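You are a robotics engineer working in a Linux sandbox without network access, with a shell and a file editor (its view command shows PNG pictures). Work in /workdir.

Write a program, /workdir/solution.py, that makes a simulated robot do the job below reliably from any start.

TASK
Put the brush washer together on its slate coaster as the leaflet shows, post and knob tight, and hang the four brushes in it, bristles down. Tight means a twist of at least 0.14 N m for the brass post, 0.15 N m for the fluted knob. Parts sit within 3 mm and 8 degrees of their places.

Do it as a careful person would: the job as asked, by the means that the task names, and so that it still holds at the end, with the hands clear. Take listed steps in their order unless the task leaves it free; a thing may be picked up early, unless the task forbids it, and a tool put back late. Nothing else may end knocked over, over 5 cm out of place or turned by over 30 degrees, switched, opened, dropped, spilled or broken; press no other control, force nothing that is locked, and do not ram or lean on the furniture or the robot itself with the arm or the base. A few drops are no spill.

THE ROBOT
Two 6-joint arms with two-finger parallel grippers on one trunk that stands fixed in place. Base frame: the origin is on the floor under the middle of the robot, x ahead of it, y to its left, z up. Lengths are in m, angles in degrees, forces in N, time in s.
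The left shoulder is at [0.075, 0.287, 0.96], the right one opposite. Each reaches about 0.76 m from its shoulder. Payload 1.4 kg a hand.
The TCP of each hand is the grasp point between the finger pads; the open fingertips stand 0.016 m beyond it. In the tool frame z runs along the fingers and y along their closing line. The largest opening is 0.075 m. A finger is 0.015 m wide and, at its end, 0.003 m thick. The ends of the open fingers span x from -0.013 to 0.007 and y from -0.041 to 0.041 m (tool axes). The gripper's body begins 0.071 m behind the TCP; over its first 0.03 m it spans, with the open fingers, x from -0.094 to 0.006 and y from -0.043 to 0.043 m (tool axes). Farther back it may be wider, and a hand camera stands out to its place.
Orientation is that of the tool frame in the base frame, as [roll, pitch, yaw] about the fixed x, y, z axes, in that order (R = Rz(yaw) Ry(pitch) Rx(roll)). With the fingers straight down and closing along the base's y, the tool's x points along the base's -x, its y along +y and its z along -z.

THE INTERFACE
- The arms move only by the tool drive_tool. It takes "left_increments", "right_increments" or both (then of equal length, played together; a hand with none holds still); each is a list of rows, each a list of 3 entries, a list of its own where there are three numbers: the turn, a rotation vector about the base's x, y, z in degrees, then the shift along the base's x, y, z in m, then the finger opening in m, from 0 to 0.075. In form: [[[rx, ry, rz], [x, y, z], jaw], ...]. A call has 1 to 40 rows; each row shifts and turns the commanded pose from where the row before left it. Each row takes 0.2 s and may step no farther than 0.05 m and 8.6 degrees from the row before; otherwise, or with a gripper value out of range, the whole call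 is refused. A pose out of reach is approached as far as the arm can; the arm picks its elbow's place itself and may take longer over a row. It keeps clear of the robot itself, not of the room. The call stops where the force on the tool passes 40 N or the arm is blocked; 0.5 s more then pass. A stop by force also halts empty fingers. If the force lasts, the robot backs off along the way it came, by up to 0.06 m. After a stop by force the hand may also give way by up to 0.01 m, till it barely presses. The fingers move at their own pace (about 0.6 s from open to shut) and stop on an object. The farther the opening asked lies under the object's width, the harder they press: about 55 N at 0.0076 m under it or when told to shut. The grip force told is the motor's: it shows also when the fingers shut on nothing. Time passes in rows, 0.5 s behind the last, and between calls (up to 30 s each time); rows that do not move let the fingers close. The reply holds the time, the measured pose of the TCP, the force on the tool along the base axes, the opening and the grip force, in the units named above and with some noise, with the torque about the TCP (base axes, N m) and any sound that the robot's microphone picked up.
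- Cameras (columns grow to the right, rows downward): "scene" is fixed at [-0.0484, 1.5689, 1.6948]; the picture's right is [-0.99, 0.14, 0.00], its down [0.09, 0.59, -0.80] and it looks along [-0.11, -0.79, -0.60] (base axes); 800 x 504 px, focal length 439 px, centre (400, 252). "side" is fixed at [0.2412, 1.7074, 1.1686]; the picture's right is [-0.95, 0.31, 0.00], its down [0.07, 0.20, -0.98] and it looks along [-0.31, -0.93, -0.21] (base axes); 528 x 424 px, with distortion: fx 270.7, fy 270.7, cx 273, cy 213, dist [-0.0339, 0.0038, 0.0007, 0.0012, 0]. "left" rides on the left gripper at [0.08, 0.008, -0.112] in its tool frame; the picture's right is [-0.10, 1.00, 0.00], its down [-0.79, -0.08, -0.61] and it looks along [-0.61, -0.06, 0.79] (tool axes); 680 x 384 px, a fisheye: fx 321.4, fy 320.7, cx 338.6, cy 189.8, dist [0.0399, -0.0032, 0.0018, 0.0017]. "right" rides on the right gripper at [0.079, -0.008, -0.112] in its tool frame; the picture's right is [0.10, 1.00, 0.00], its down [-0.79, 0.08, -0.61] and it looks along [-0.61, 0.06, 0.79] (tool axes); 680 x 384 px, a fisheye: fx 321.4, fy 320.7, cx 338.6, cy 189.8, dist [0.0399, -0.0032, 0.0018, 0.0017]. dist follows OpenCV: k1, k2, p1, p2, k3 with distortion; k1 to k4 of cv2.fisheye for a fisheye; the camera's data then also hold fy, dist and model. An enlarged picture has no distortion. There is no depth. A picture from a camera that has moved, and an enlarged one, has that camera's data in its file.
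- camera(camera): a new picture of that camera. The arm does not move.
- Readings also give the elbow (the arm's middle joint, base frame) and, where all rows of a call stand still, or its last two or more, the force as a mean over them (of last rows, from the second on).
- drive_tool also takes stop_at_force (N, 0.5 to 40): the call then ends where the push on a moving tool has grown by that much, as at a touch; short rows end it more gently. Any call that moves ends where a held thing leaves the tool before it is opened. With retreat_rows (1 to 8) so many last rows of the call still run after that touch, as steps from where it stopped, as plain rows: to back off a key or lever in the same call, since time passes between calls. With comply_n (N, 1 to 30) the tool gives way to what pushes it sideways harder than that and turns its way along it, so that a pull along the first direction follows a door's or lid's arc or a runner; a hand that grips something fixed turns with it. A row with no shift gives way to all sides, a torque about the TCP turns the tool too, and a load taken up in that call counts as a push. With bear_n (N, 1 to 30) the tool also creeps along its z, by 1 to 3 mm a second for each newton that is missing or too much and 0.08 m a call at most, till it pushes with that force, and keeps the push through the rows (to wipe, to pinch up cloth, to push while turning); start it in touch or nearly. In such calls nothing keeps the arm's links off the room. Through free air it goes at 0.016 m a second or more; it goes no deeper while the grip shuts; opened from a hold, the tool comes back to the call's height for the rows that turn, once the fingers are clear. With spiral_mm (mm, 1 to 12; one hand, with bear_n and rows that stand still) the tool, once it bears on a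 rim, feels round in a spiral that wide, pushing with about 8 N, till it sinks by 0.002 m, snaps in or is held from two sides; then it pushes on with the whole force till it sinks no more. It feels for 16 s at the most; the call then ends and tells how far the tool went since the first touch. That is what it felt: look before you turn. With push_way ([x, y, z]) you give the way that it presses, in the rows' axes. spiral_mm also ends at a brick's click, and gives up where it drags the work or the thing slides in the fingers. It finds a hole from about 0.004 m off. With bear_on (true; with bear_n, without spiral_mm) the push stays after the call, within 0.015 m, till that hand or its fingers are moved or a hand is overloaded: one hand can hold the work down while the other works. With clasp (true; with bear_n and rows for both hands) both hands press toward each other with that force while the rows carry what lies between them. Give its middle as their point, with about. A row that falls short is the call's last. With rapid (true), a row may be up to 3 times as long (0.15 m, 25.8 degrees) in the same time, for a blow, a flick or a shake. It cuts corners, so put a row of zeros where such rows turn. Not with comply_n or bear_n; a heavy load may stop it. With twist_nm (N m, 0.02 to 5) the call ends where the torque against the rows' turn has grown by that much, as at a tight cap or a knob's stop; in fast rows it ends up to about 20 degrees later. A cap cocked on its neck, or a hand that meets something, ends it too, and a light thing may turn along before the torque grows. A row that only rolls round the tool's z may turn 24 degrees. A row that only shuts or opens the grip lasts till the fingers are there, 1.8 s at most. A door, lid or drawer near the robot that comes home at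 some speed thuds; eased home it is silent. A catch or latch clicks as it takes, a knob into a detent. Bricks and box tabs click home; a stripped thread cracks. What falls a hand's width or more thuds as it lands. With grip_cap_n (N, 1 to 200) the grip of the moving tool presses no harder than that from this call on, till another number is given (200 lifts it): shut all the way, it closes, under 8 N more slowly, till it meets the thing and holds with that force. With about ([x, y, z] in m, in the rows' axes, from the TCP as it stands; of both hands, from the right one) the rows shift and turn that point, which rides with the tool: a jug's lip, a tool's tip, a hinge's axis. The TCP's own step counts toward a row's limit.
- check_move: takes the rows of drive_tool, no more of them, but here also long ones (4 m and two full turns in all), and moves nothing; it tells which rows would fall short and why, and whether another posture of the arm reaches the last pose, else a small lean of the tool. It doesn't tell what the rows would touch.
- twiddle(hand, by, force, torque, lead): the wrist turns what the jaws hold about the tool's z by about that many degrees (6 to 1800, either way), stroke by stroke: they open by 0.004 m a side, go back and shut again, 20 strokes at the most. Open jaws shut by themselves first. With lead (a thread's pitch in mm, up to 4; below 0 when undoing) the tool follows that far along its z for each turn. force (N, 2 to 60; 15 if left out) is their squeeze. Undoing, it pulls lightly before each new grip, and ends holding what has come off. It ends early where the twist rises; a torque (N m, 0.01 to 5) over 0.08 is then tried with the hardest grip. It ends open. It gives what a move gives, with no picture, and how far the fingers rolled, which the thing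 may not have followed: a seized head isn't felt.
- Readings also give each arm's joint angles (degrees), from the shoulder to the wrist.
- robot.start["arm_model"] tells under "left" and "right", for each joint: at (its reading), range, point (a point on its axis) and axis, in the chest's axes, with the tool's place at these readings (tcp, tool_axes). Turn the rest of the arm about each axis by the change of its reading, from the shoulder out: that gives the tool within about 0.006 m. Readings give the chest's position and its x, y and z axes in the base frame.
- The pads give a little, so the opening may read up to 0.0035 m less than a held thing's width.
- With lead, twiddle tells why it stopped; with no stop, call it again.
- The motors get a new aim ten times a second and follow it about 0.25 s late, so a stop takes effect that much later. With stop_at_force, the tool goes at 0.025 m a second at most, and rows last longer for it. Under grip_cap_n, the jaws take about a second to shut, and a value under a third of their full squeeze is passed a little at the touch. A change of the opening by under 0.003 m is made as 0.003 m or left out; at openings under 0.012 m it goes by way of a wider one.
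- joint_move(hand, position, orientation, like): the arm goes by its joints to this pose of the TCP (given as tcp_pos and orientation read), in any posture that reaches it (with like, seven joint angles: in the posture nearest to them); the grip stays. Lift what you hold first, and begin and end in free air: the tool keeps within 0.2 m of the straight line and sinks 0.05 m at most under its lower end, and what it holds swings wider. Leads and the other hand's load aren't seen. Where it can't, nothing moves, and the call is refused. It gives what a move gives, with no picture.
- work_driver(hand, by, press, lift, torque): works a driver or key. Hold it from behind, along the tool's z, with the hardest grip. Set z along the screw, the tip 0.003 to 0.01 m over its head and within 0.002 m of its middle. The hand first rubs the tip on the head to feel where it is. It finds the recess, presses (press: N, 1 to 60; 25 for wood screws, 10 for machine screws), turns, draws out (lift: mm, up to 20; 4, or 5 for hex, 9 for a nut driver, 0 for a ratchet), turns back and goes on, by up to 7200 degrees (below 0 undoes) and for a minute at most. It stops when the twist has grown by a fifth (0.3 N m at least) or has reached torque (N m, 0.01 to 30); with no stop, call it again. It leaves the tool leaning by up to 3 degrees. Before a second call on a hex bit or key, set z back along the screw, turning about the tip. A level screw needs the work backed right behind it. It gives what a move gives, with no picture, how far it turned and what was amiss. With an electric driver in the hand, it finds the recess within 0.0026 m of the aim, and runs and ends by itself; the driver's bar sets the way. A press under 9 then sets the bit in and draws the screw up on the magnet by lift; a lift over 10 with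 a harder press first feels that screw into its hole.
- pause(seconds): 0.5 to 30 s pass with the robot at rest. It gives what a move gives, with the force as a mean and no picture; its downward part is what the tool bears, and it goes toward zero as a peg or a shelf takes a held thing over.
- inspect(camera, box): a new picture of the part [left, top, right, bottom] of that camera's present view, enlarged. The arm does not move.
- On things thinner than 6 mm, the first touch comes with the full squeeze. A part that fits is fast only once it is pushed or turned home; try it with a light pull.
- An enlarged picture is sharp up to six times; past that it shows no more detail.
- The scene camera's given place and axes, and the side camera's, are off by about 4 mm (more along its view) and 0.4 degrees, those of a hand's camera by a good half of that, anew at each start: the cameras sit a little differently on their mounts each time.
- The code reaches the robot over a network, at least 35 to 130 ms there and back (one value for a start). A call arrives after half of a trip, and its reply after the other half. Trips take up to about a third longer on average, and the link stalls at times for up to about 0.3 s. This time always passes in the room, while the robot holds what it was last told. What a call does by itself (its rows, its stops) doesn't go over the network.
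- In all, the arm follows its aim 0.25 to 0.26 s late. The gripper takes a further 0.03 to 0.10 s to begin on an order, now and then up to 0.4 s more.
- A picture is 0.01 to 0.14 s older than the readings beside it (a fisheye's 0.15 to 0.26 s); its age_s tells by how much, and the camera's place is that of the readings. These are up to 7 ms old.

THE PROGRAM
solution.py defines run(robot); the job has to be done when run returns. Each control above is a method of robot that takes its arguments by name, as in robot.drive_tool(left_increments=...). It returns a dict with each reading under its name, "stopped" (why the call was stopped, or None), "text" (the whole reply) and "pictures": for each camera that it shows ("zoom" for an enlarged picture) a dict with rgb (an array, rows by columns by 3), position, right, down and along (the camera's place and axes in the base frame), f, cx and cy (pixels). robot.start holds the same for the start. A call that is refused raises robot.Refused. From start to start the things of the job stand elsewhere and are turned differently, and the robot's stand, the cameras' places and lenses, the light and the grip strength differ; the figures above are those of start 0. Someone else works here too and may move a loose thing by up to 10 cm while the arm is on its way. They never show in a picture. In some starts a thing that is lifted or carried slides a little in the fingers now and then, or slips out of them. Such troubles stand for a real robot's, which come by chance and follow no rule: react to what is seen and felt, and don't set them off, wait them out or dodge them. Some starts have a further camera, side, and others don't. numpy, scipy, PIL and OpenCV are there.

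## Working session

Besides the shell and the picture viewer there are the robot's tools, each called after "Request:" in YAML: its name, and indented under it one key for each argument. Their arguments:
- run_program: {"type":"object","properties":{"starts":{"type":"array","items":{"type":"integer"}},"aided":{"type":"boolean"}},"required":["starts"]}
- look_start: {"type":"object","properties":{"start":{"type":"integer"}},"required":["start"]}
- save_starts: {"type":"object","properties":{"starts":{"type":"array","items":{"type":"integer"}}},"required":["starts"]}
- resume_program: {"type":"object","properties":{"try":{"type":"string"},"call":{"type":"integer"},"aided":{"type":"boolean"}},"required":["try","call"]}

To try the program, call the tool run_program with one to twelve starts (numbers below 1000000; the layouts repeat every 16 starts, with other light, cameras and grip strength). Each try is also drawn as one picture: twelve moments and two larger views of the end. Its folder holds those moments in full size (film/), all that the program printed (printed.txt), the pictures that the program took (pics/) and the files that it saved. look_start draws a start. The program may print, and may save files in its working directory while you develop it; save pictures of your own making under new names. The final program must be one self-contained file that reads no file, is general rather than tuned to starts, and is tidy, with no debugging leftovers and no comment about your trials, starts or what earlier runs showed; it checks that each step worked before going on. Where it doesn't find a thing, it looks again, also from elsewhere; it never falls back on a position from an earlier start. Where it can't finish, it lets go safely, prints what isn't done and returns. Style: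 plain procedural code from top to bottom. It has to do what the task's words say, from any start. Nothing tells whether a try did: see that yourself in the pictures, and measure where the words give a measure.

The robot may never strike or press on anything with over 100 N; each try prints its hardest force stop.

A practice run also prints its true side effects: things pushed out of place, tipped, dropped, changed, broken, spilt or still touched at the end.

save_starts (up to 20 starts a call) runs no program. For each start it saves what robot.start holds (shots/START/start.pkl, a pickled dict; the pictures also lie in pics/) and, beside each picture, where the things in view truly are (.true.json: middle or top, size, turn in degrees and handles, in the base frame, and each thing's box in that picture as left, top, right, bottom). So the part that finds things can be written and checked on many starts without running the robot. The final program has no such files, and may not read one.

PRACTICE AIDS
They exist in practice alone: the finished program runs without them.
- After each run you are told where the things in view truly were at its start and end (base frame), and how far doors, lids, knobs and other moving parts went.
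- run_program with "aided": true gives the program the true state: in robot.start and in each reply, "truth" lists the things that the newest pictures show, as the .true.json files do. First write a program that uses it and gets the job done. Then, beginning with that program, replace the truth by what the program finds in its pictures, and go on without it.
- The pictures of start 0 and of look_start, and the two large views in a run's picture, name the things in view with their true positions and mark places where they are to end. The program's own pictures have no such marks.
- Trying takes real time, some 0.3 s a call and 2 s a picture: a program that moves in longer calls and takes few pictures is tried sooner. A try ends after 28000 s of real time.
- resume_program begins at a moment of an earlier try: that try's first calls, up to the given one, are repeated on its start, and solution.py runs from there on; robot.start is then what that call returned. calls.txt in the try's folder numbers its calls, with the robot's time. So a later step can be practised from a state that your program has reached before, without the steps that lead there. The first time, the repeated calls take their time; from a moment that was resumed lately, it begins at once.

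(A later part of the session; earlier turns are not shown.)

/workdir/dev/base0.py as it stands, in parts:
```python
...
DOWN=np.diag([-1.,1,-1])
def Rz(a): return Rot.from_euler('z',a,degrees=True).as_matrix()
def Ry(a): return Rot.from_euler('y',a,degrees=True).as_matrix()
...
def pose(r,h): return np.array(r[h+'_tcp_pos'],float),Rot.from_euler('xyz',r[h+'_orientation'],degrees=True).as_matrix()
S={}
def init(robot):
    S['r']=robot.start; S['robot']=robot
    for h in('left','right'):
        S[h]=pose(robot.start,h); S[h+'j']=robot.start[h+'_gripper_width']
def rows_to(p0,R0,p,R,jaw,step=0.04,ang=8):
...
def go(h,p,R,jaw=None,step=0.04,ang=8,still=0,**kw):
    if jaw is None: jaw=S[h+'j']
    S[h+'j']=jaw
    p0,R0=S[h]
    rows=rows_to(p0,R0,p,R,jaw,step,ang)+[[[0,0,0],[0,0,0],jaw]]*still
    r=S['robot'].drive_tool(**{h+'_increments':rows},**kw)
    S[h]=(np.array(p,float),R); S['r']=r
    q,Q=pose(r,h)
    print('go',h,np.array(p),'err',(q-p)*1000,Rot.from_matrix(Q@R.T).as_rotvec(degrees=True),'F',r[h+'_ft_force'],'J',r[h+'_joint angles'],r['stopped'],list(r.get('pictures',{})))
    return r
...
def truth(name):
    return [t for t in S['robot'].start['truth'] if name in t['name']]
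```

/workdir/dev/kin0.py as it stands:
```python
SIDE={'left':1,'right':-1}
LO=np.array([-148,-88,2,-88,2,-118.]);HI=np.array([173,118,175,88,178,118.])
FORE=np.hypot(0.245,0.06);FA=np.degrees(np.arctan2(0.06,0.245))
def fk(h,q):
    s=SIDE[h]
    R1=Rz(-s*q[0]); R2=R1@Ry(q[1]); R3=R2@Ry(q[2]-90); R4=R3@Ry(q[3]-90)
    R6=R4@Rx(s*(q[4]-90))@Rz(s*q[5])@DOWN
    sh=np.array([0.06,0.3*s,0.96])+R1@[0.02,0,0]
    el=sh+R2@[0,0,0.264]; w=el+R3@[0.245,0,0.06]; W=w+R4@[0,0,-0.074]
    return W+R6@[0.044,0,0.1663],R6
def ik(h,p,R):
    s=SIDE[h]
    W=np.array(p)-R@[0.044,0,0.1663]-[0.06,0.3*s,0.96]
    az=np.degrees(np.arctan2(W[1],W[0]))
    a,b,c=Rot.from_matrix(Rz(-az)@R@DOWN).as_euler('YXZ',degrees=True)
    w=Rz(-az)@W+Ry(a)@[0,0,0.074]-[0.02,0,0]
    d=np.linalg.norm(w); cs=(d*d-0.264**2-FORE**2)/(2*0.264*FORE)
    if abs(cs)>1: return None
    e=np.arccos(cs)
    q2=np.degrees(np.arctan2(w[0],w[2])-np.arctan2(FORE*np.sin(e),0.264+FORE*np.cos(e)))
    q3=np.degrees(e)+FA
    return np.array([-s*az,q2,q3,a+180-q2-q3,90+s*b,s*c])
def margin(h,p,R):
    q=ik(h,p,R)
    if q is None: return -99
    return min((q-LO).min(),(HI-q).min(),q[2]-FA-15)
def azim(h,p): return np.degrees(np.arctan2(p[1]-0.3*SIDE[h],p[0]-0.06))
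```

View /workdir/m.png

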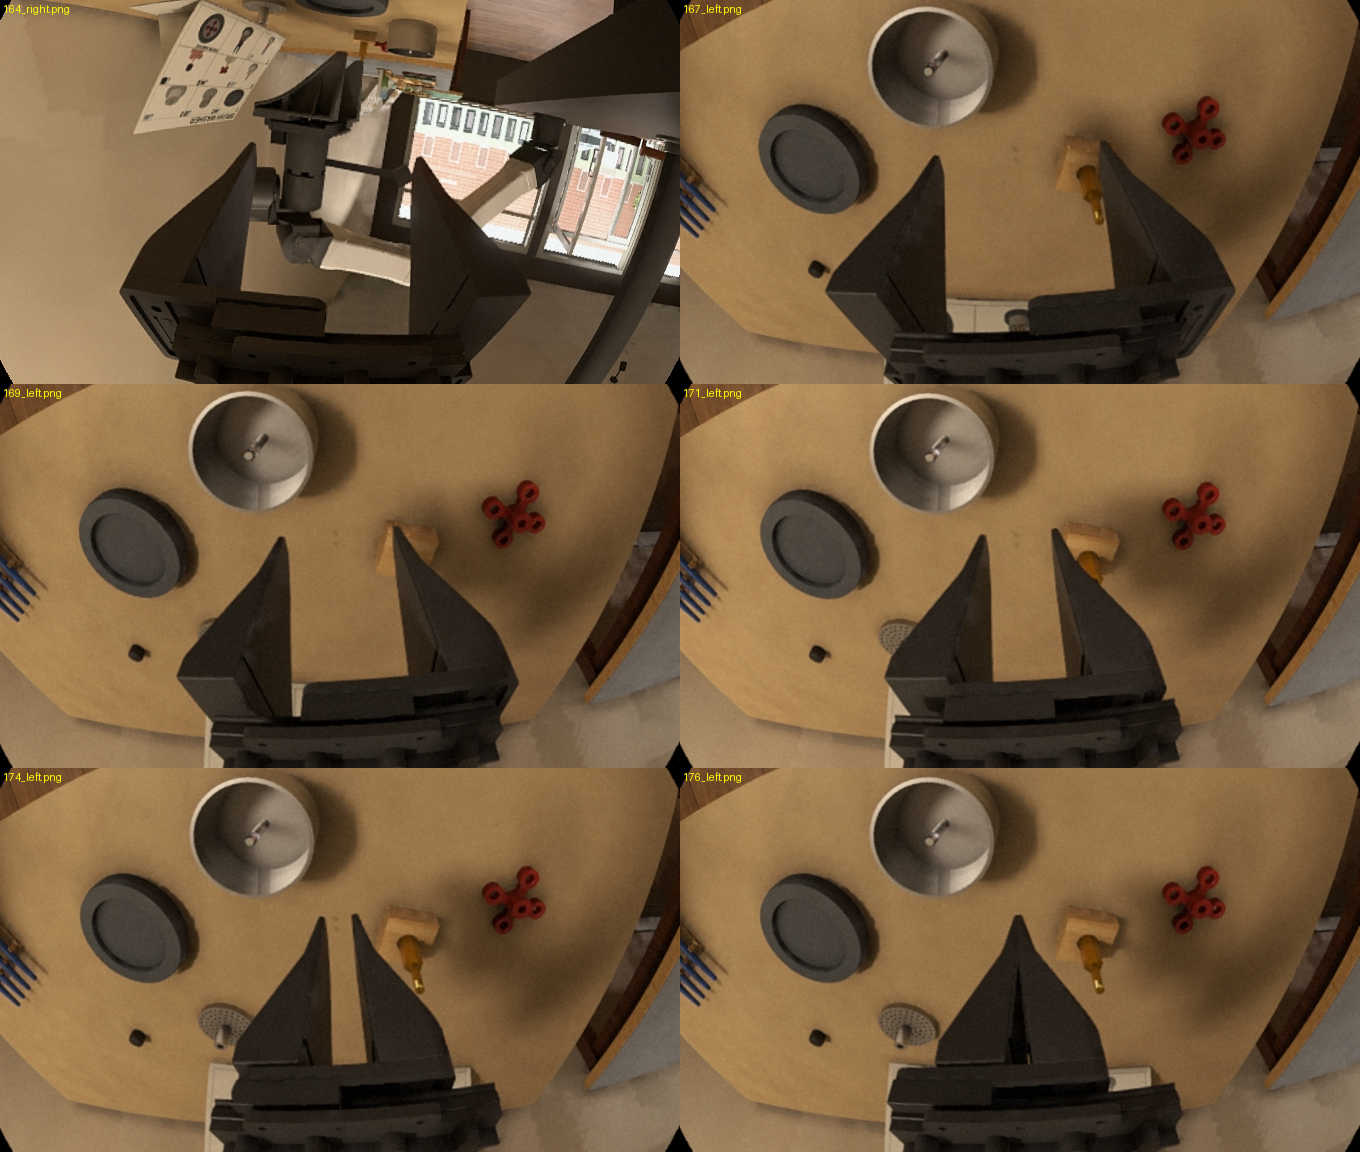

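```bash
cd /workdir; cat > dev/vis0.py <<'E'
import json
from PIL import Image
def load(path):
    d=json.load(open(path[:-4]+'.json')); d={k:(np.array(v) if isinstance(v,list) else v) for k,v in d.items()}
    d['rgb']=np.array(Image.open(path).convert('RGB')); return d
def frame(R=np.eye(3),p=(0,0,0)):
    T=np.eye(4);T[:3,:3]=R;T[:3,3]=p;return T
def inv(T): return frame(T[:3,:3].T,-T[:3,:3].T@T[:3,3])
def apply(T,P): return np.asarray(P)@T[:3,:3].T+T[:3,3]
def rot(v): return Rot.from_rotvec(v).as_matrix()
def camT(pic): return frame(Rot.from_matrix(np.stack([pic['right'],pic['down'],pic['along']],1)).as_matrix(),pic['position'])
def pix(pic,c):
    if pic.get('model')=='fisheye':
        rr=np.hypot(c[...,0],c[...,1])+1e-12; t=np.arctan2(rr,c[...,2]); k=pic['dist'];t2=t*t
        s=t*(1+t2*(k[0]+t2*(k[1]+t2*(k[2]+t2*k[3]))))/rr
    else: s=1/np.maximum(c[...,2],1e-3)
    return np.stack([pic['cx']-.5+pic['f']*s*c[...,0],pic['cy']-.5+pic.get('fy',pic['f'])*s*c[...,1]],-1)
def lathe(profile,x=0,y=0,solids=(),skip=()):
    m=dict(circles=[],sides=[],lines=[],solids=[(x,y)+tuple(s) for s in solids])
    for i,(r,z) in enumerate(profile):
        if i not in skip: m['circles'].append((x,y,r,z))
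    for (r0,z0),(r1,z1) in zip(profile,profile[1:]):
        if z1>z0: m['sides'].append((x,y,r0,z0,r1,z1))
    return m
def join(*ms): return {k:sum((list(m.get(k,[])) for m in ms),[]) for k in ('circles','sides','lines','solids')}
def hidden(solids,P,C,eps=0.35):
    D=C-P; hit=np.zeros(len(P),bool)
    a=D[:,0]**2+D[:,1]**2+1e-9; dz=np.where(abs(D[:,2])<1e-9,1e-9,D[:,2])
    for x,y,ri,ro,z0,z1 in solids:
        ta,tb=(z0+eps-P[:,2])/dz,(z1-eps-P[:,2])/dz
        lo,hi=np.maximum(np.minimum(ta,tb),0),np.minimum(np.maximum(ta,tb),1)
        px,py=P[:,0]-x,P[:,1]-y; b=(px*D[:,0]+py*D[:,1])/a; c=(px*px+py*py)/a-b*b
        w=np.sqrt(np.maximum((ro-eps)**2/a-c,0)); lo=np.maximum(lo,-b-w);hi=np.minimum(hi,-b+w)
        h=hi>lo
        if ri>0:
            w=np.sqrt(np.maximum((ri+eps)**2/a-c,0)); h&=(lo<-b-w)|(hi>-b+w)
        hit|=h
    return hit
def outline(m,C,step,vis=True):
    P=[];T=[];I=[];k=0
    for x,y,r,z in m['circles']:
        a=np.linspace(0,2*np.pi,int(max(12,2*np.pi*r/step)) if step>0 else -step*3,endpoint=False); c,s=np.cos(a),np.sin(a)
        P.append(np.stack([x+r*c,y+r*s,z+0*a],1));T.append(np.stack([-s,c,0*a],1));I.append(np.full(len(a),k));k+=1
    lines=list(m['lines'])
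    for x,y,r0,z0,r1,z1 in m['sides']:
        c=(r0+(r1-r0)/(z1-z0)*(C[2]-z0))/np.hypot(C[0]-x,C[1]-y)
        if abs(c)<1 or step<0:
            for sg in(-1,1):
                a=np.arctan2(C[1]-y,C[0]-x)+sg*np.arccos(np.clip(c,-1,1))
                lines.append(((x+r0*np.cos(a),y+r0*np.sin(a),z0),(x+r1*np.cos(a),y+r1*np.sin(a),z1)))
    for A,B in lines:
        A=np.array(A,float);d=np.array(B)-A;L=np.linalg.norm(d);n=int(max(1,L/step)) if step>0 else -step
        P.append(A+np.outer((np.arange(n)+.5)/n,d));T.append(np.tile(d/L,(n,1)));I.append(np.full(n,k));k+=1
    P,T,I=np.concatenate(P),np.concatenate(T),np.concatenate(I)
    ok=~hidden(m['solids'],P,C)
    return (P[ok],T[ok],I[ok]) if vis else (P,T,ok)
def prep(pic,s=0.8):
    if 'img' not in pic:
        pic['img']=cv2.GaussianBlur(np.log(pic['rgb'].astype(np.float32)+20),(0,0),s)
    return pic['img']
def normals(pic,Pc,Tc):
    u=pix(pic,Pc); t=pix(pic,Pc+1e-4*Tc)-u; t/=np.linalg.norm(t,axis=1,keepdims=True)+1e-12
    return u,np.stack([-t[:,1],t[:,0]],1)
def seek(pic,u,n,reach):
    img=prep(pic); k=np.arange(-np.ceil(reach)-2,np.ceil(reach)+2.01,.5); t=np.stack([n[:,1],-n[:,0]],1)
    prof=0
    for o in(-1.5,0,1.5):
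        q=((u+o*t)[:,None]+k[None,:,None]*n[:,None]).astype(np.float32)
        prof=prof+cv2.remap(img,q[...,0],q[...,1],cv2.INTER_CUBIC,borderMode=cv2.BORDER_REPLICATE)/3
    g=np.linalg.norm(prof[:,2:]-prof[:,:-2],axis=2); k=k[2:-2]; a,b,c=g[:,:-2],g[:,1:-1],g[:,2:]
    sc=np.where((b>=a)&(b>c),b/(b+0.05),0)*np.exp(-.5*(k/(0.7*reach))**2)
    j=sc.argmax(1);i=np.arange(len(u));a,b,c=a[i,j],b[i,j],c[i,j]
    d=k[j]+0.25*(a-c)/np.minimum(a-2*b+c,-1e-9)
    H,W=img.shape[:2]
    w=(sc[i,j]>0)*b*b/(b*b+0.025**2)*(u[:,0]>3)&1 if 0 else (sc[i,j]>0)*b*b/(b*b+0.025**2)*((u>3)&(u<[W-4,H-4])).all(1)
    if 'mask' in pic:
        ui=np.clip(u.round().astype(int),0,[W-1,H-1]); w=w*pic['mask'][ui[:,1],ui[:,0]]
    return np.where(w>0,d,0),w
def draw(pic,u,w=None,img=None,col=(0,255,0),z=1):
    if img is None: img=cv2.resize(pic['rgb'],None,fx=z,fy=z,interpolation=cv2.INTER_CUBIC)
    for i,p in enumerate(u):
        if abs(p).max()<3000: cv2.circle(img,tuple((((p+.5)*z-.5)*16).astype(int)),12,col if w is None or w[i]>.3 else (255,0,255),-1,cv2.LINE_AA,4)
    return img
E
cat > dev/models0.py <<'E'
def pot(R=46.5,ri=43.5,zs=52,zt=42,rt=2.8,ch=1.5,rs=4,H=56,zb=3):
    return join(lathe([(R,0),(R,H),(ri,H),(ri,zb)],solids=[(ri,R,0,H),(0,R,0,zb)]),lathe([(rs,zb),(rs,zt),(rs,zs-ch),(rt,zs)],solids=[(0,rs,0,zs-ch),(0,rt,0,zs)]))
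def sieve(R=41,h=10,rh=9,rb=4.5,H=40):
    return lathe([(R,0),(R,h),(rh,h),(rh,H),(rb,H)],solids=[(0,R,0,h),(rb,rh,0,H)])
def coaster(R=68.5,h=20,rt=65,ri=48,zf=13,H=23,rf=48):
    return lathe([(R,0),(R,h),(rt,H),(ri,H),(rf,zf)],solids=[(0,R,0,zf),(ri,R,0,h),(ri,rt,0,H)])
def knob(R=13.3,h=16,rt=12,H=19):
    return lathe([(R,0),(R,h),(rt,H)],solids=[(0,R,0,h),(0,rt,0,H)])
def holder(a=28.5,ro=10.5,ri=5.7,h=12,rh=11,rb=4.5,H=22):
    ms=[lathe([(rh,0),(rh,H),(rb,H)],solids=[(rb,rh,0,H)],skip=[0])]
    for x,y in[(a,0),(0,a),(-a,0),(0,-a)]:
        ms.append(lathe([(ro,0),(ro,h),(ri,h)],x,y,solids=[(ri,ro,0,h)]));ms.append(dict(solids=[(x*.52,y*.52,0,5,0,9)]))
    return join(*ms)
def post(R=9.3,h=55,rp=4,zt=75,ch=1.5,rt=2.8,H=85,z0=19):
    m=lathe([(rp,h),(rp,zt),(rp,H-ch),(rt,H)],solids=[(0,R*.96,0,h),(0,rp,0,H-ch),(0,rt,0,H)])
    c=[(R*np.cos(a),R*np.sin(a)) for a in np.radians(np.arange(7)*60)]
    m['lines']=[(c[i]+(h,),c[i+1]+(h,)) for i in range(6)]+[(c[i]+(z0,),c[i]+(h,)) for i in range(6)]
    return m
def brush(z1=23,rf=3.8,z2=55,rs=4.5,z3=77,R=6.5,z4=110,re=3.5,z5=168,zb=17,rb=4):
    return lathe([(0.5,0),(rb,zb),(rf,z1),(rs,z2),(rs,z3),(R,z3),(R,z4),(re,z5)],solids=[(0,rf,zb,z2),(0,rs,z2,z3),(0,R,z3,z4),(0,re,z4,z5)],skip=[0,1,6,7])
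E
cat dev/base0.py dev/kin0.py dev/vis0.py dev/models0.py > lib0.py
cat > shape.py <<'E'
from lib0 import *
from scipy.optimize import least_squares
import inspect as I
def field(pic,s):
    img=prep(pic);gx=cv2.Sobel(img,-1,1,0)/8;gy=cv2.Sobel(img,-1,0,1)/8
    a,b,c=(gx*gx).sum(2),(gx*gy).sum(2),(gy*gy).sum(2);n=a+c+0.02**2
    return cv2.GaussianBlur(np.dstack([(a-c)/n,2*b/n]),(0,0),s)
def shift(pic,m,T,rng=120,step=3,s=3):
    P,Tt,_=outline(m,inv(T)[:3,3]*1000,3); u,n=normals(pic,apply(T,P/1000),Tt@T[:3,:3].T)
    F=field(pic,s);g=np.arange(-rng,rng+1,step);d=np.stack(np.meshgrid(g,g),-1).reshape(-1,2)
    q=(u[None]+d[:,None]).astype(np.float32);v=cv2.remap(F,q[...,0],q[...,1],cv2.INTER_LINEAR)
    sc=(v[...,0]*(n[:,0]**2-n[:,1]**2)+v[...,1]*2*n[:,0]*n[:,1]).mean(1);b=d[sc.argmax()]
    a=T[:3,3]/np.linalg.norm(T[:3,3]);c=T[:3,3]+np.append(b/pic['f']*T[2,3],0);c/=np.linalg.norm(c)
    return frame(rot(np.cross(a,c)))@T,sc.max()
def fitshape(pics,fn,Ts,free,init={}):
    par={k:v.default for k,v in I.signature(fn).parameters.items()};par.update(init)
    Ts=[shift(p,fn(**par),T)[0] for p,T in zip(pics,Ts)]
    for it,reach in enumerate([20,14,10,10,8,8,6,6,5,4,4,3,3,3,3]):
        fr=free if it>1 else []
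        obs=[]
        for p,T in zip(pics,Ts):
            P,Tt,ok=outline(fn(**par),inv(T)[:3,3]*1000,-30,False);u,n=normals(p,apply(T,P/1000),Tt@T[:3,:3].T)
            d,w=seek(p,u,n,reach);obs.append((u+d[:,None]*n,n,w*ok,ok))
        def un(x):
            q=dict(par)
            for i,k in enumerate(fr): q[k]+=x[i]
            return q,[T@frame(rot(x[len(fr)+6*i:][:3]/100),x[len(fr)+6*i+3:][:3]/1000) for i,T in enumerate(Ts)]
        def res(x):
            q,TT=un(x);m=fn(**q);r=[x*0.3]
            for p,T,(e,n,w,ok) in zip(pics,TT,obs):
                P,_,_=outline(m,inv(T)[:3,3]*1000,-30,False);r.append(((pix(p,apply(T,P/1000))-e)*n).sum(1)*w)
            return np.concatenate(r)
        s=least_squares(res,np.zeros(len(fr)+6*len(pics)),loss='cauchy',f_scale=reach/5,max_nfev=15);par,Ts=un(s.x)
    print(fn.__name__,{k:round(float(v),2) for k,v in par.items()})
    ims=[]
    for p,T in zip(pics,Ts):
        P,Tt,_=outline(fn(**par),inv(T)[:3,3]*1000,1.);u,n=normals(p,apply(T,P/1000),Tt@T[:3,:3].T);d,w=seek(p,u,n,3)
        ims.append(draw(p,u,w*(abs(d)<1.5)));W=camT(p)@T;print('  ',W[:3,3],W[:3,2])
    return ims
if __name__=='__main__':
    D='runs/004_start0/pics/%03d_zoom.png';ims=[]
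    for fn,ids,c,yaw,free in[(pot,[37],[.593,-.163,.74],0,'ri zs zt rt rs H'),(sieve,[22],[.557,-.002,.74],0,'h rh rb H'),(knob,[33],[.489,-.187,.74],0,'h rt H'),(holder,[15,18],[.438,.276,.74],58,'a ro ri h rh rb'),(post,[12],[.599,.276,.746],-87,'R h rp zt')]:
        pics=[load(D%i) for i in ids]
        ims+=fitshape(pics,fn,[inv(camT(p))@frame(Rz(yaw),c) for p in pics],free.split())
    Image.fromarray(np.vstack([np.hstack(ims[:3]),np.hstack(ims[3:6])])[::-1,::-1]).save('m.png')
E
time python3 shape.py
```

```text
pot {'R': 46.5, 'ri': 43.25, 'zs': 51.46, 'zt': 42.08, 'rt': 1.08, 'ch': 1.5, 'rs': 3.99, 'H': 55.66, 'zb': 3.0}
   [ 0.6006 -0.1613  0.7394] [-0.0089 -0.0061  0.9999]
sieve {'R': 41.0, 'h': 9.09, 'rh': 9.1, 'rb': 4.37, 'H': 40.46}
   [ 0.5649 -0.0066  0.7465] [-0.0421 -0.019   0.9989]
knob {'R': 13.3, 'h': 13.94, 'rt': 12.13, 'H': 17.32}
   [ 0.4925 -0.1847  0.7335] [-0.0174 -0.0178  0.9997]
holder {'a': 28.05, 'ro': 10.49, 'ri': 5.95, 'h': 9.98, 'rh': 11.02, 'rb': 4.48, 'H': 22.0}
   [0.4402 0.2832 0.7407] [-0.013  -0.0548  0.9984]
   [0.4412 0.2839 0.7432] [-0.0163 -0.0519  0.9985]
post {'R': 8.86, 'h': 54.45, 'rp': 3.68, 'zt': 74.68, 'ch': 1.5, 'rt': 2.8, 'H': 85.0, 'z0': 19.0}
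   [0.5912 0.2875 0.7561] [ 0.0164 -0.0551  0.9983]
real	0m8.608s
user	0m12.799s
sys	0m0.239s
```

View /workdir/m.png

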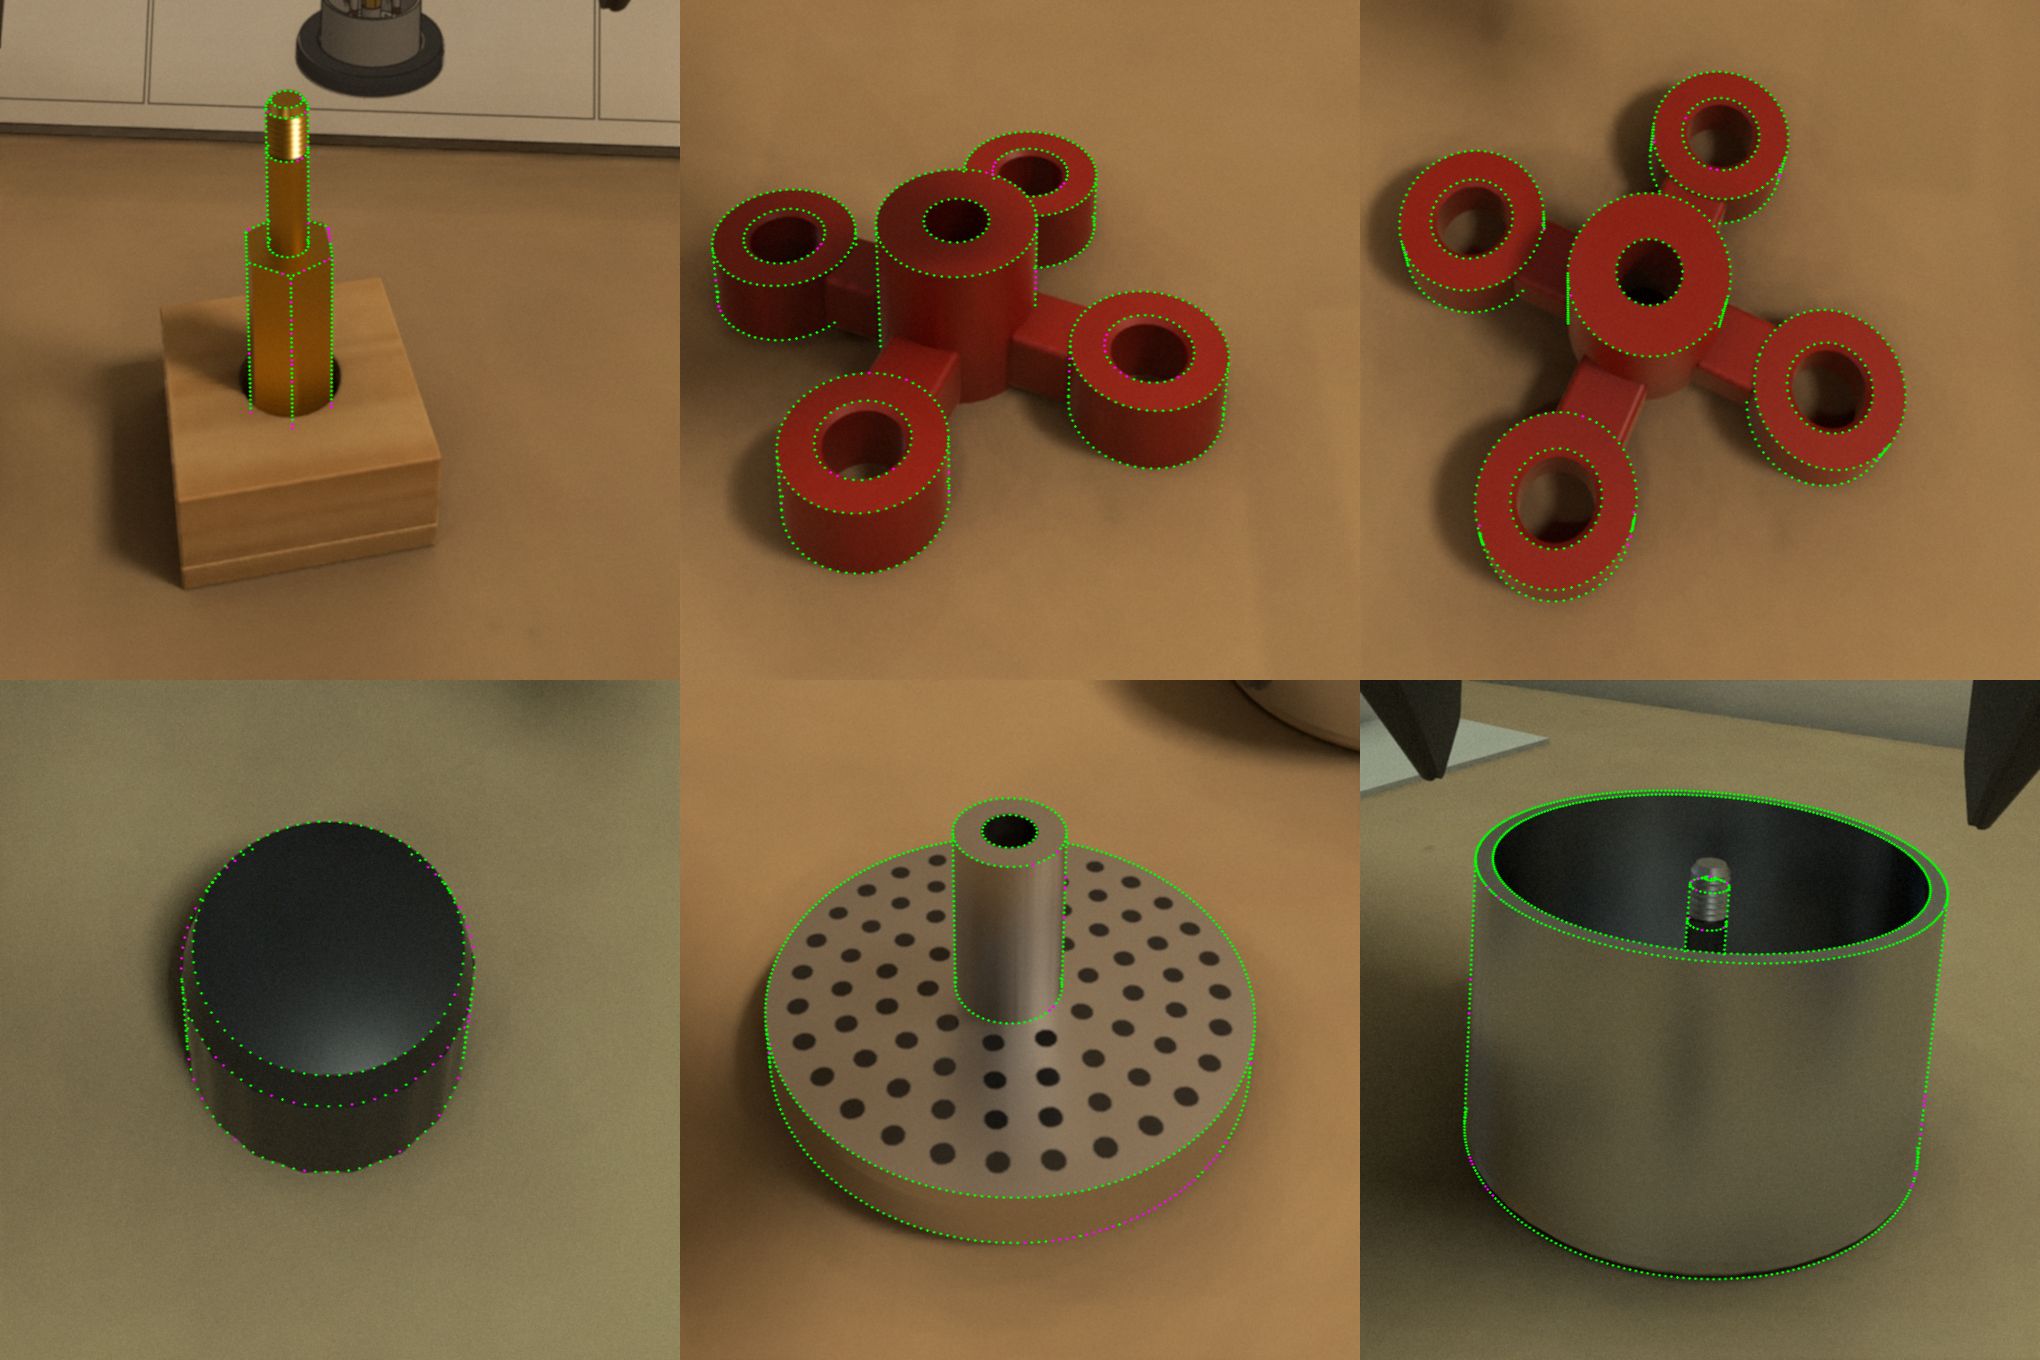

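```bash
cd /workdir; sed -i 's/def pot(R=46.5,ri=43.5,zs=52,zt=42/def pot(R=46.5,ri=43.3,zs=56,zt=44/; s/def sieve(R=41,h=10/def sieve(R=41,h=9/; s/def holder(a=28.5,ro=10.5,ri=5.7,h=12/def holder(a=28,ro=10.5,ri=6,h=10/; s/def knob(R=13.3,h=16,rt=12,H=19)/def knob(R=13.3,h=14.5,rt=12,H=18)/' dev/models0.py; cat dev/base0.py dev/kin0.py dev/vis0.py dev/models0.py > lib0.py
cat > calib1.py <<'E'
from shape import *
import sys
def scene(tr):
    out=[]
    for t in tr:
        c=np.array(t['centre']);n=t['name'];R=Rz(t['yaw']);b=[c[0],c[1],t['foot_top_z'][0]]
        if 'coaster' in n: out.append((n,coaster(),frame(R,b)))
        if 'pot' in n: out.append((n,pot(),frame(R,b)))
        if 'sieve' in n: out.append((n,sieve(),frame(R,b)))
        if 'holder' in n: out.append((n,holder(),frame(R,b)))
        if 'knob' in n: out.append((n,knob(),frame(R,b)))
        if 'brass' in n: out.append((n,post(),frame(R@Rz(30),b)))
    return out
def pts(sc,C,step=3):
    P=[];T=[];K=[]
    for i,(n,m,W) in enumerate(sc):
        p,t,_=outline(m,apply(inv(W),C)*1000,step);P.append(apply(W,p/1000));T.append(t@W[:3,:3].T);K.append(np.full(len(p),i))
    return np.concatenate(P),np.concatenate(T),np.concatenate(K)
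def solve(pic,sc,Tc):
    P,Tt,K=pts(sc,Tc[:3,3],5);Ti=inv(Tc);Pc=apply(Ti,P);tc=Tt@Ti[:3,:3].T
    F=field(pic,2)*pic['mask'][...,None]
    g=np.radians(np.arange(-6,6.1,.5));best=(-1,)
    for r in np.radians([-4,-2,0,2,4]):
        Rs=Rot.from_rotvec([(a,b,r) for a in g for b in g]).as_matrix()
        u,n=normals(pic,Pc,tc);q=pix(pic,np.einsum('kij,nj->kni',Rs,Pc)).astype(np.float32)
        v=cv2.remap(F,q[...,0],q[...,1],cv2.INTER_LINEAR);s=(v[...,0]*(n[:,0]**2-n[:,1]**2)+v[...,1]*2*n[:,0]*n[:,1]).sum(1)
        if s.max()>best[0]: best=(s.max(),Rs[s.argmax()])
    Ti=frame(best[1])@Ti
    for reach in [6,6,5,5,4,4,3,3,2,2,2,1.5,1.5]:
        P,Tt,K=pts(sc,inv(Ti)[:3,3],2);Pc=apply(Ti,P);u,n=normals(pic,Pc,Tt@Ti[:3,:3].T);d,w=seek(pic,u,n,reach)
        J=np.stack([((pix(pic,apply(frame(rot(e[:3]),e[3:]),Pc))-u)*n).sum(1)/1e-5 for e in np.eye(6)*1e-5],1)
        x=np.zeros(6)
        for _ in range(4):
            ww=w/(1+((d-J@x)/(reach/4))**2);H=J.T@(J*ww[:,None]);x=np.linalg.solve(H+np.eye(6)*1e2,J.T@(ww*d))
        Ti=frame(rot(x[:3]),x[3:])@Ti
    return inv(Ti),u,w*(abs(d)<.7),H,(P,n,u+d[:,None]*n,ww,K)
if __name__=='__main__':
  for run in sys.argv[1:]:
    L=pickle.load(open(run+'/log.pkl','rb'));sc=scene(L['start']['truth']);ims=[];out=[]
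    for h in['left','right']:
        es=[e for e in L['log'] if e['h']==h and e['tag'] in('rand','back')]
        mx=np.percentile([e['pic']['rgb'].max(2) for e in es],80,axis=0)
        mask=cv2.erode((mx>95).astype(np.uint8),np.ones((7,7))).astype(np.float32)
        for e in es:
            pic=dict(e['pic']);pic['mask']=mask;T0=camT(pic);T,u,w,H,ob=solve(pic,sc,T0)
            p,R=pose(e['r'],h);tool=T@inv(T0)@frame(R,p)
            sd=np.sqrt(np.diag(np.linalg.inv(H+np.eye(6))))
            out.append(dict(h=h,tag=e['tag'],T0=T0,T=T,H=H,r=e['r'],ob=ob,pic={k:v for k,v in pic.items() if k not in('rgb','img','mask')},good=w.sum()))
            if e['tag']=='back' or len(out)%4==0: print(h,e['tag'],np.round((tool[:3,3]-p)*1000,1),np.round(Rot.from_matrix(tool[:3,:3]@R.T).as_rotvec(degrees=True),2),int(w.sum()),np.round(np.degrees(sd[:3].max()),2))
            ims.append(draw(pic,u[::2],w[::2],z=1))
    pickle.dump((out,sc),open(run+'/cal.pkl','wb'))
    Image.fromarray(np.vstack([np.hstack(ims[i:i+2]) for i in (0,12,40)])).save('m.png')
E
time python3 calib1.py runs/005_start0 runs/005_start9
```

```text
left rand [ -1.7   4.3 -10.6] [-0.2   2.08  0.85] 813 0.09
left back [-1.4  2.  -6. ] [-1.52  1.86  1.41] 725 0.07
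left back [-3.7 -1.3 -4.6] [-1.33  1.01  1.18] 697 0.07
left back [-2.3  1.4 -4.6] [-1.4   1.37  1.36] 680 0.08
left back [-3.6 -1.1 -5.3] [-1.17  1.26  1.27] 722 0.07
left rand [-4.4 -2.2 -6.1] [-0.99  1.29  0.78] 684 0.08
left rand [-2.5 -0.8 -7.4] [-0.77  1.29  1.43] 726 0.08
left back [-1.9  0.6 -9.3] [0.12 2.81 0.7 ] 917 0.07
left back [-3.1 -0.5 -9.4] [0.21 2.48 0.93] 927 0.07
left back [-2.   0.6 -9.3] [0.15 2.53 1.08] 917 0.07
left back [-3.4 -1.  -9.6] [0.26 2.42 0.93] 903 0.07
left rand [-4.   0.1 -6.7] [-0.97  1.4   0.81] 584 0.07
left rand [-5.  -2.2 -5.9] [-0.14  2.3   0.34] 797 0.06
right rand [-4.4 -0.5  4.6] [-1.01 -0.38 -0.85] 768 0.1
right back [-0.4 -3.2 -0.2] [-1.31 -0.68 -0.29] 616 0.1
right back [-1.9 -1.2  0.3] [-1.22 -0.71 -0.09] 606 0.1
right back [-1.6 -1.  -0.4] [-1.5  -0.59 -0.06] 622 0.09
right back [-0.5 -3.5  0.2] [-1.16 -0.75 -0.34] 604 0.1
right rand [-5.2 -1.   4.4] [-0.79 -0.41 -0.67] 802 0.07
right rand [-4.3 -3.6  4.4] [-0.68 -0.4  -0.69] 891 0.05
right rand [-5.4 -6.1  1.5] [-0.08 -0.43 -0.12] 913 0.08
right back [-2.4 -1.9  4.3] [-1.04  0.26 -0.47] 718 0.09
right back [-4.9 -2.4  2.8] [-0.45 -0.35 -0.17] 766 0.08
right back [-2.6  0.7  3.7] [-1.18  0.15 -0.51] 703 0.08
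right back [-3.7 -4.4  2.5] [-0.39 -0.26 -0.33] 786 0.08
right rand [-0.3 -0.   3.2] [-1.15 -0.07 -0.54] 925 0.11
right rand [ 0.4 -0.8  4.2] [-1.18  0.03 -0.6 ] 806 0.13
left rand [-0.4 -2.5 -2.8] [ 1.87  0.22 -0.98] 515 0.07
left back [-0.  -0.3 -3.5] [ 0.7  -0.06 -0.23] 615 0.13
left back [-1.8 -3.2 -2.5] [ 0.68 -0.23 -0.58] 585 0.13
left back [-2.2 -0.2 -3.2] [ 0.33 -0.63 -0.26] 579 0.12
left back [-1.2 -2.6 -2.3] [ 0.85  0.03 -0.56] 604 0.12
left rand [ 0.2  1.5 -4.6] [ 1.56  1.15 -0.78] 865 0.05
left rand [ 2.3 -2.   2.6] [ 0.27 -0.56 -1.98] 812 0.05
left back [ 0.  -1.3  0.9] [-0.59 -0.35 -0.73] 582 0.11
left back [-0.6 -0.9  1.1] [-0.61 -0.53 -0.63] 598 0.11
left back [1.2 1.  1.2] [-0.69 -0.31 -0.74] 584 0.1
left back [ 0.2 -1.6  0.7] [-0.62 -0.36 -0.72] 584 0.11
left rand [ 0.9 -1.7  3.3] [ 1.58  1.09 -0.98] 778 0.06
left rand [1.8 1.1 0.4] [ 0.06  0.32 -0.97] 887 0.06
right rand [ 1.  13.9 14.1] [ 0.81 -6.15 -2.86] 827 0.09
right back [-7.9 -0.3  2.1] [ 0.38 -2.98 -2.99] 796 0.06
right back [-9.2  1.   1.3] [ 0.99 -2.98 -2.72] 834 0.06
right back [-9.3  2.6  2.4] [ 0.45 -2.98 -2.79] 797 0.07
right back [-8.3 -0.6  1.4] [ 0.83 -2.97 -2.98] 819 0.06
right rand [-3.9  7.8  5.8] [-0.03 -3.69 -3.01] 940 0.1
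right rand [-8.8  2.4  2.9] [ 0.22 -4.23 -3.02] 1148 0.07
right rand [-7.5 -4.5 -6.2] [ 0.19 -3.11 -2.55] 944 0.06
right back [-7.4 -3.9  2.1] [-0.62 -2.73 -2.62] 901 0.06
right back [-8.3 -4.   1.2] [-0.45 -2.91 -2.7 ] 940 0.05
right back [-8.3 -2.7  2.2] [-0.66 -2.82 -2.45] 956 0.05
right back [-6.  -3.7  3.1] [-0.81 -2.59 -2.45] 918 0.06
right rand [-7.6  5.7  7.8] [ 2.15 -2.99 -2.54] 967 0.05
right rand [-6.7 12.2 -0.8] [ 1.53 -4.26 -2.84] 1121 0.07
real	0m55.394s
user	0m53.047s
sys	0m3.850s
```

View /workdir/m.png

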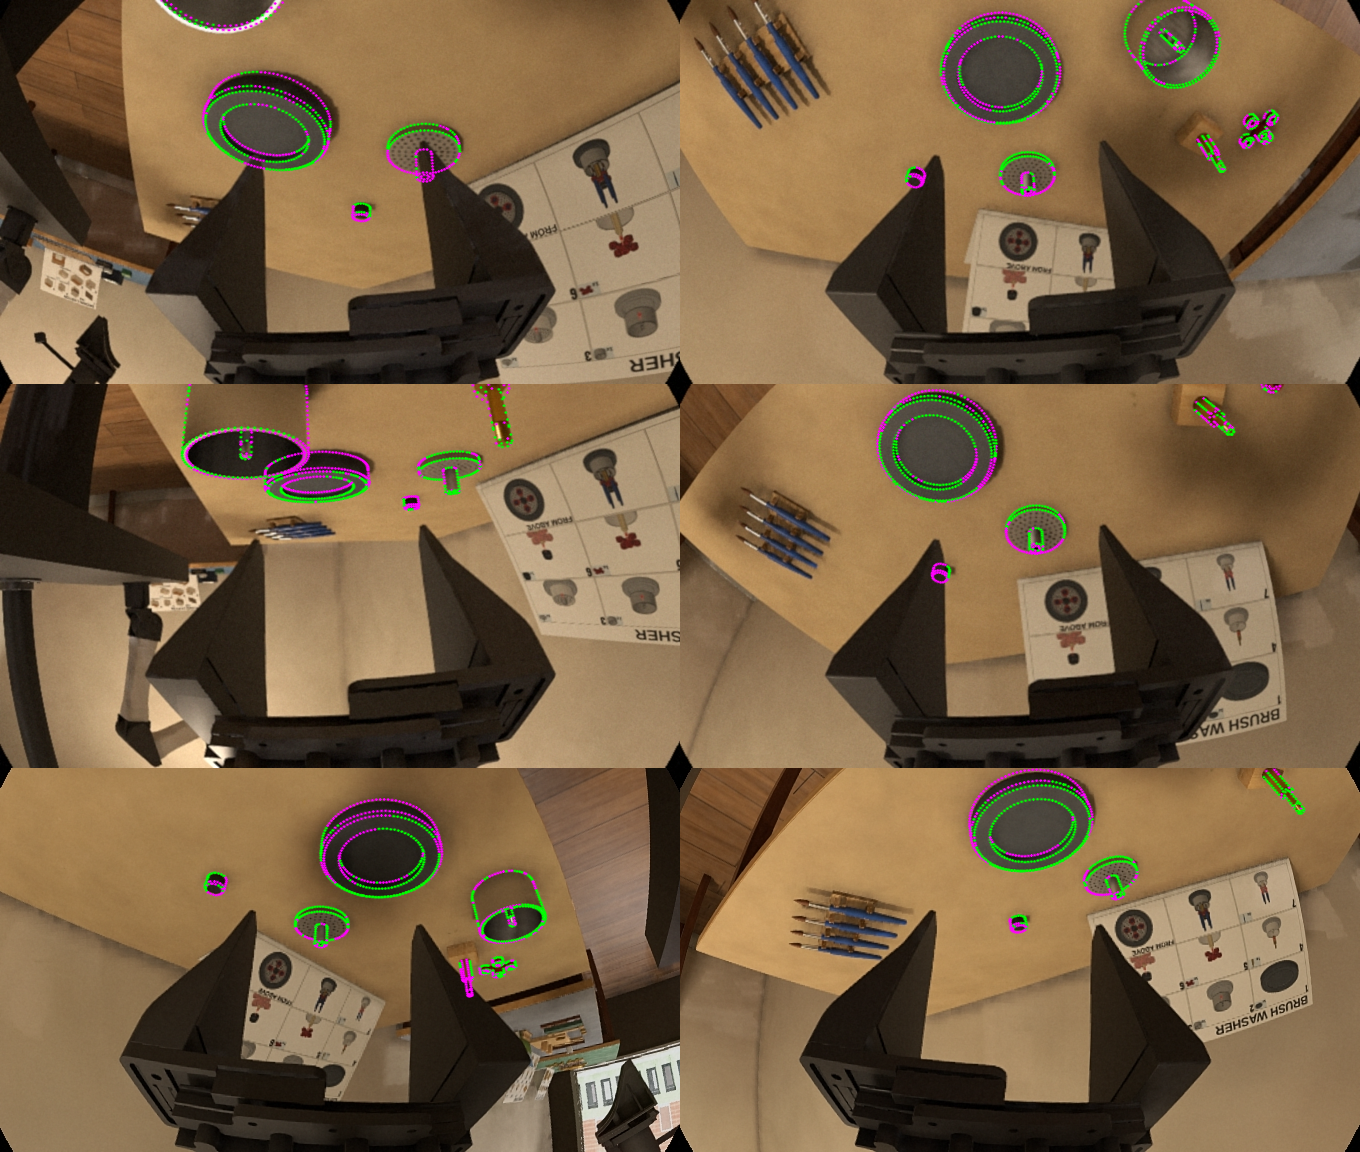

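```bash
cd /workdir; sed -i "s/S\[h+'j'\]=robot.start\[h+'_gripper_width'\]/S[h+'j']=min(0.075,robot.start[h+'_gripper_width'])/; s/^    print('go'/    if S.get('v'): print('go'/" dev/base0.py;  cat dev/base0.py dev/kin0.py dev/vis0.py dev/models0.py > lib0.py; cat dev/base0.py dev/kin0.py - > solution.py <<'E'
LOG=[]
def snap(h,tag='',box=None):
    r=S['robot'].camera(camera=h) if box is None else S['robot'].inspect(camera=h,box=box)
    LOG.append(dict(h=h,tag=tag,r=S['r'],pic=list(r['pictures'].values())[0]))
def view(h,nm,tilt,dist,yaw=0,half=70,up=16,k=0):
    c=np.array(truth(nm)[k]['centre'])
    R=Rz(yaw+azim(h,c))@Ry(-tilt)@DOWN
    a=np.radians(37.6-up)
    p=c-R@(np.array([-np.sin(a),0,np.cos(a)])*dist+[0.0795,0,-0.112])
    if margin(h,p,R)<0: print('skip',nm,tilt); return
    go(h,p,R,still=1)
    v=max(half,190-up*5.6)
    snap(h,nm,[340-half,int(v-half),340+half,int(v+half)])
def run(robot):
    init(robot)
    go('left',[0.25,0.45,1.0],Ry(-20)@DOWN)
    for t,y in[(0,0),(20,-30),(40,0),(55,20)]: view('right','coaster',t,0.26,y,110)
    for t,y in[(0,0),(15,60),(30,-70)]: view('right','wash brush',t,0.26,y,120,k=1)
    go('right',[0.25,-0.45,1.0],Ry(-20)@DOWN)
    for t,y in[(-10,0),(10,-30),(30,-30),(45,-10)]: view('left','pot',t,0.25,y,90)
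    for t,y in[(0,0),(20,-30),(40,0)]: view('left','plate',t,0.22,y,80)
    for t,y in[(10,0),(30,-30),(50,30)]: view('left','brass',t,0.24,y,80)
    go('left',[0.4,0.2,0.95],Ry(-20)@DOWN)
    for t,y in[(5,0),(25,-30),(50,10)]: view('left','knob',t,0.19,y,57)
    go('left',[0.38,0.2,0.95],DOWN)
    for h,y in(('left',0.45),('right',-0.4)):
        go(h,[0.3,y,0.95],DOWN)
        for j in (0.075,0.04,0.016,0.0):
            go(h,[0.3,y,0.95],DOWN,jaw=j,still=3); snap(h,'jaw',[220,110,460,246]); snap(h,'jawfull')
    go('right',[0.33,-0.25,0.93],Rz(70)@Ry(-70)@DOWN,jaw=0.075)
    go('left',[0.3,0.3,0.98],DOWN,jaw=0.03)
    go('left',[0.38,-0.05,0.86],Rz(-20)@DOWN)
    snap('right','side',[240,10,440,210])
    go('left',[0.38,-0.05,0.86],Rz(60)@DOWN)
    snap('right','side',[240,10,440,210])
    pickle.dump(dict(log=LOG,start=robot.start),open('log.pkl','wb'))
E
```

```text
(no output)
```

Request:
run_program:
  starts: [10]
  aided: true

```text
start 10: the program ran to its end; ended at 82 s after 74 calls; force stops 0; side effects: none; picture: runs/006_start10/film.png
truly, at the start (base frame, m): slate coaster middle [0.486, 0.087, 0.751], turned 127.0 degrees; steel rinsing pot middle [0.352, 0.265, 0.768], turned -125.0 degrees; sieve plate middle [0.498, 0.274, 0.76], turned -74.0 degrees; brush holder middle [0.41, 0.515, 0.751], turned 174.0 degrees; wash brush middle [0.504, -0.098, 0.76], turned -104.0 degrees; wash brush middle [0.493, -0.141, 0.76], turned -104.0 degrees; wash brush middle [0.482, -0.183, 0.76], turned -104.0 degrees; wash brush middle [0.471, -0.226, 0.76], turned -104.0 degrees; brass post middle [0.407, 0.41, 0.788], turned -73.0 degrees; fluted knob middle [0.315, 0.061, 0.749], turned -145.0 degrees; post block middle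 [0.407, 0.41, 0.752], turned -73.0 degrees; brush rest middle [0.487, -0.162, 0.751], turned -14.0 degrees
truly, at the end (base frame, m): slate coaster middle [0.486, 0.087, 0.751], turned 127.0 degrees; steel rinsing pot middle [0.352, 0.265, 0.768], turned -125.0 degrees; sieve plate middle [0.498, 0.274, 0.76], turned -74.0 degrees; brush holder middle [0.41, 0.515, 0.751], turned 174.0 degrees; wash brush middle [0.504, -0.098, 0.76], turned -104.0 degrees; wash brush middle [0.493, -0.141, 0.76], turned -104.0 degrees; wash brush middle [0.482, -0.183, 0.76], turned -104.0 degrees; wash brush middle [0.471, -0.226, 0.76], turned -104.0 degrees; brass post middle [0.407, 0.41, 0.788], turned -73.0 degrees; fluted knob middle [0.315, 0.061, 0.749], turned -145.0 degrees; brush rest middle [0.487, -0.162, 0.751], turned -14.0 degrees; post block middle [0.407, 0.41, 0.752], turned -73.0 degrees
skip coaster 0
```

```bash
cd /workdir; cat > t.py <<'E'
from lib0 import *
L=pickle.load(open('runs/006_start10/log.pkl','rb'))['log']
print([e['tag'] for e in L])
ims=[e['pic']['rgb'][::-1,::-1] for e in L if e['tag']=='side']+[e['pic']['rgb'][::-1,::-1] for e in L if e['tag']=='coaster'][1:3]
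ims=[((i/255.)**.6*255).astype(np.uint8) for i in ims]
Image.fromarray(np.vstack([np.hstack(ims[:2]),np.hstack(ims[2:])])).save('m.png')
E
python3 t.py
```

```text
['coaster', 'coaster', 'coaster', 'wash brush', 'wash brush', 'wash brush', 'pot', 'pot', 'pot', 'pot', 'plate', 'plate', 'plate', 'brass', 'brass', 'brass', 'knob', 'knob', 'knob', 'jaw', 'jawfull', 'jaw', 'jawfull', 'jaw', 'jawfull', 'jaw', 'jawfull', 'jaw', 'jawfull', 'jaw', 'jawfull', 'jaw', 'jawfull', 'jaw', 'jawfull', 'side', 'side']
```

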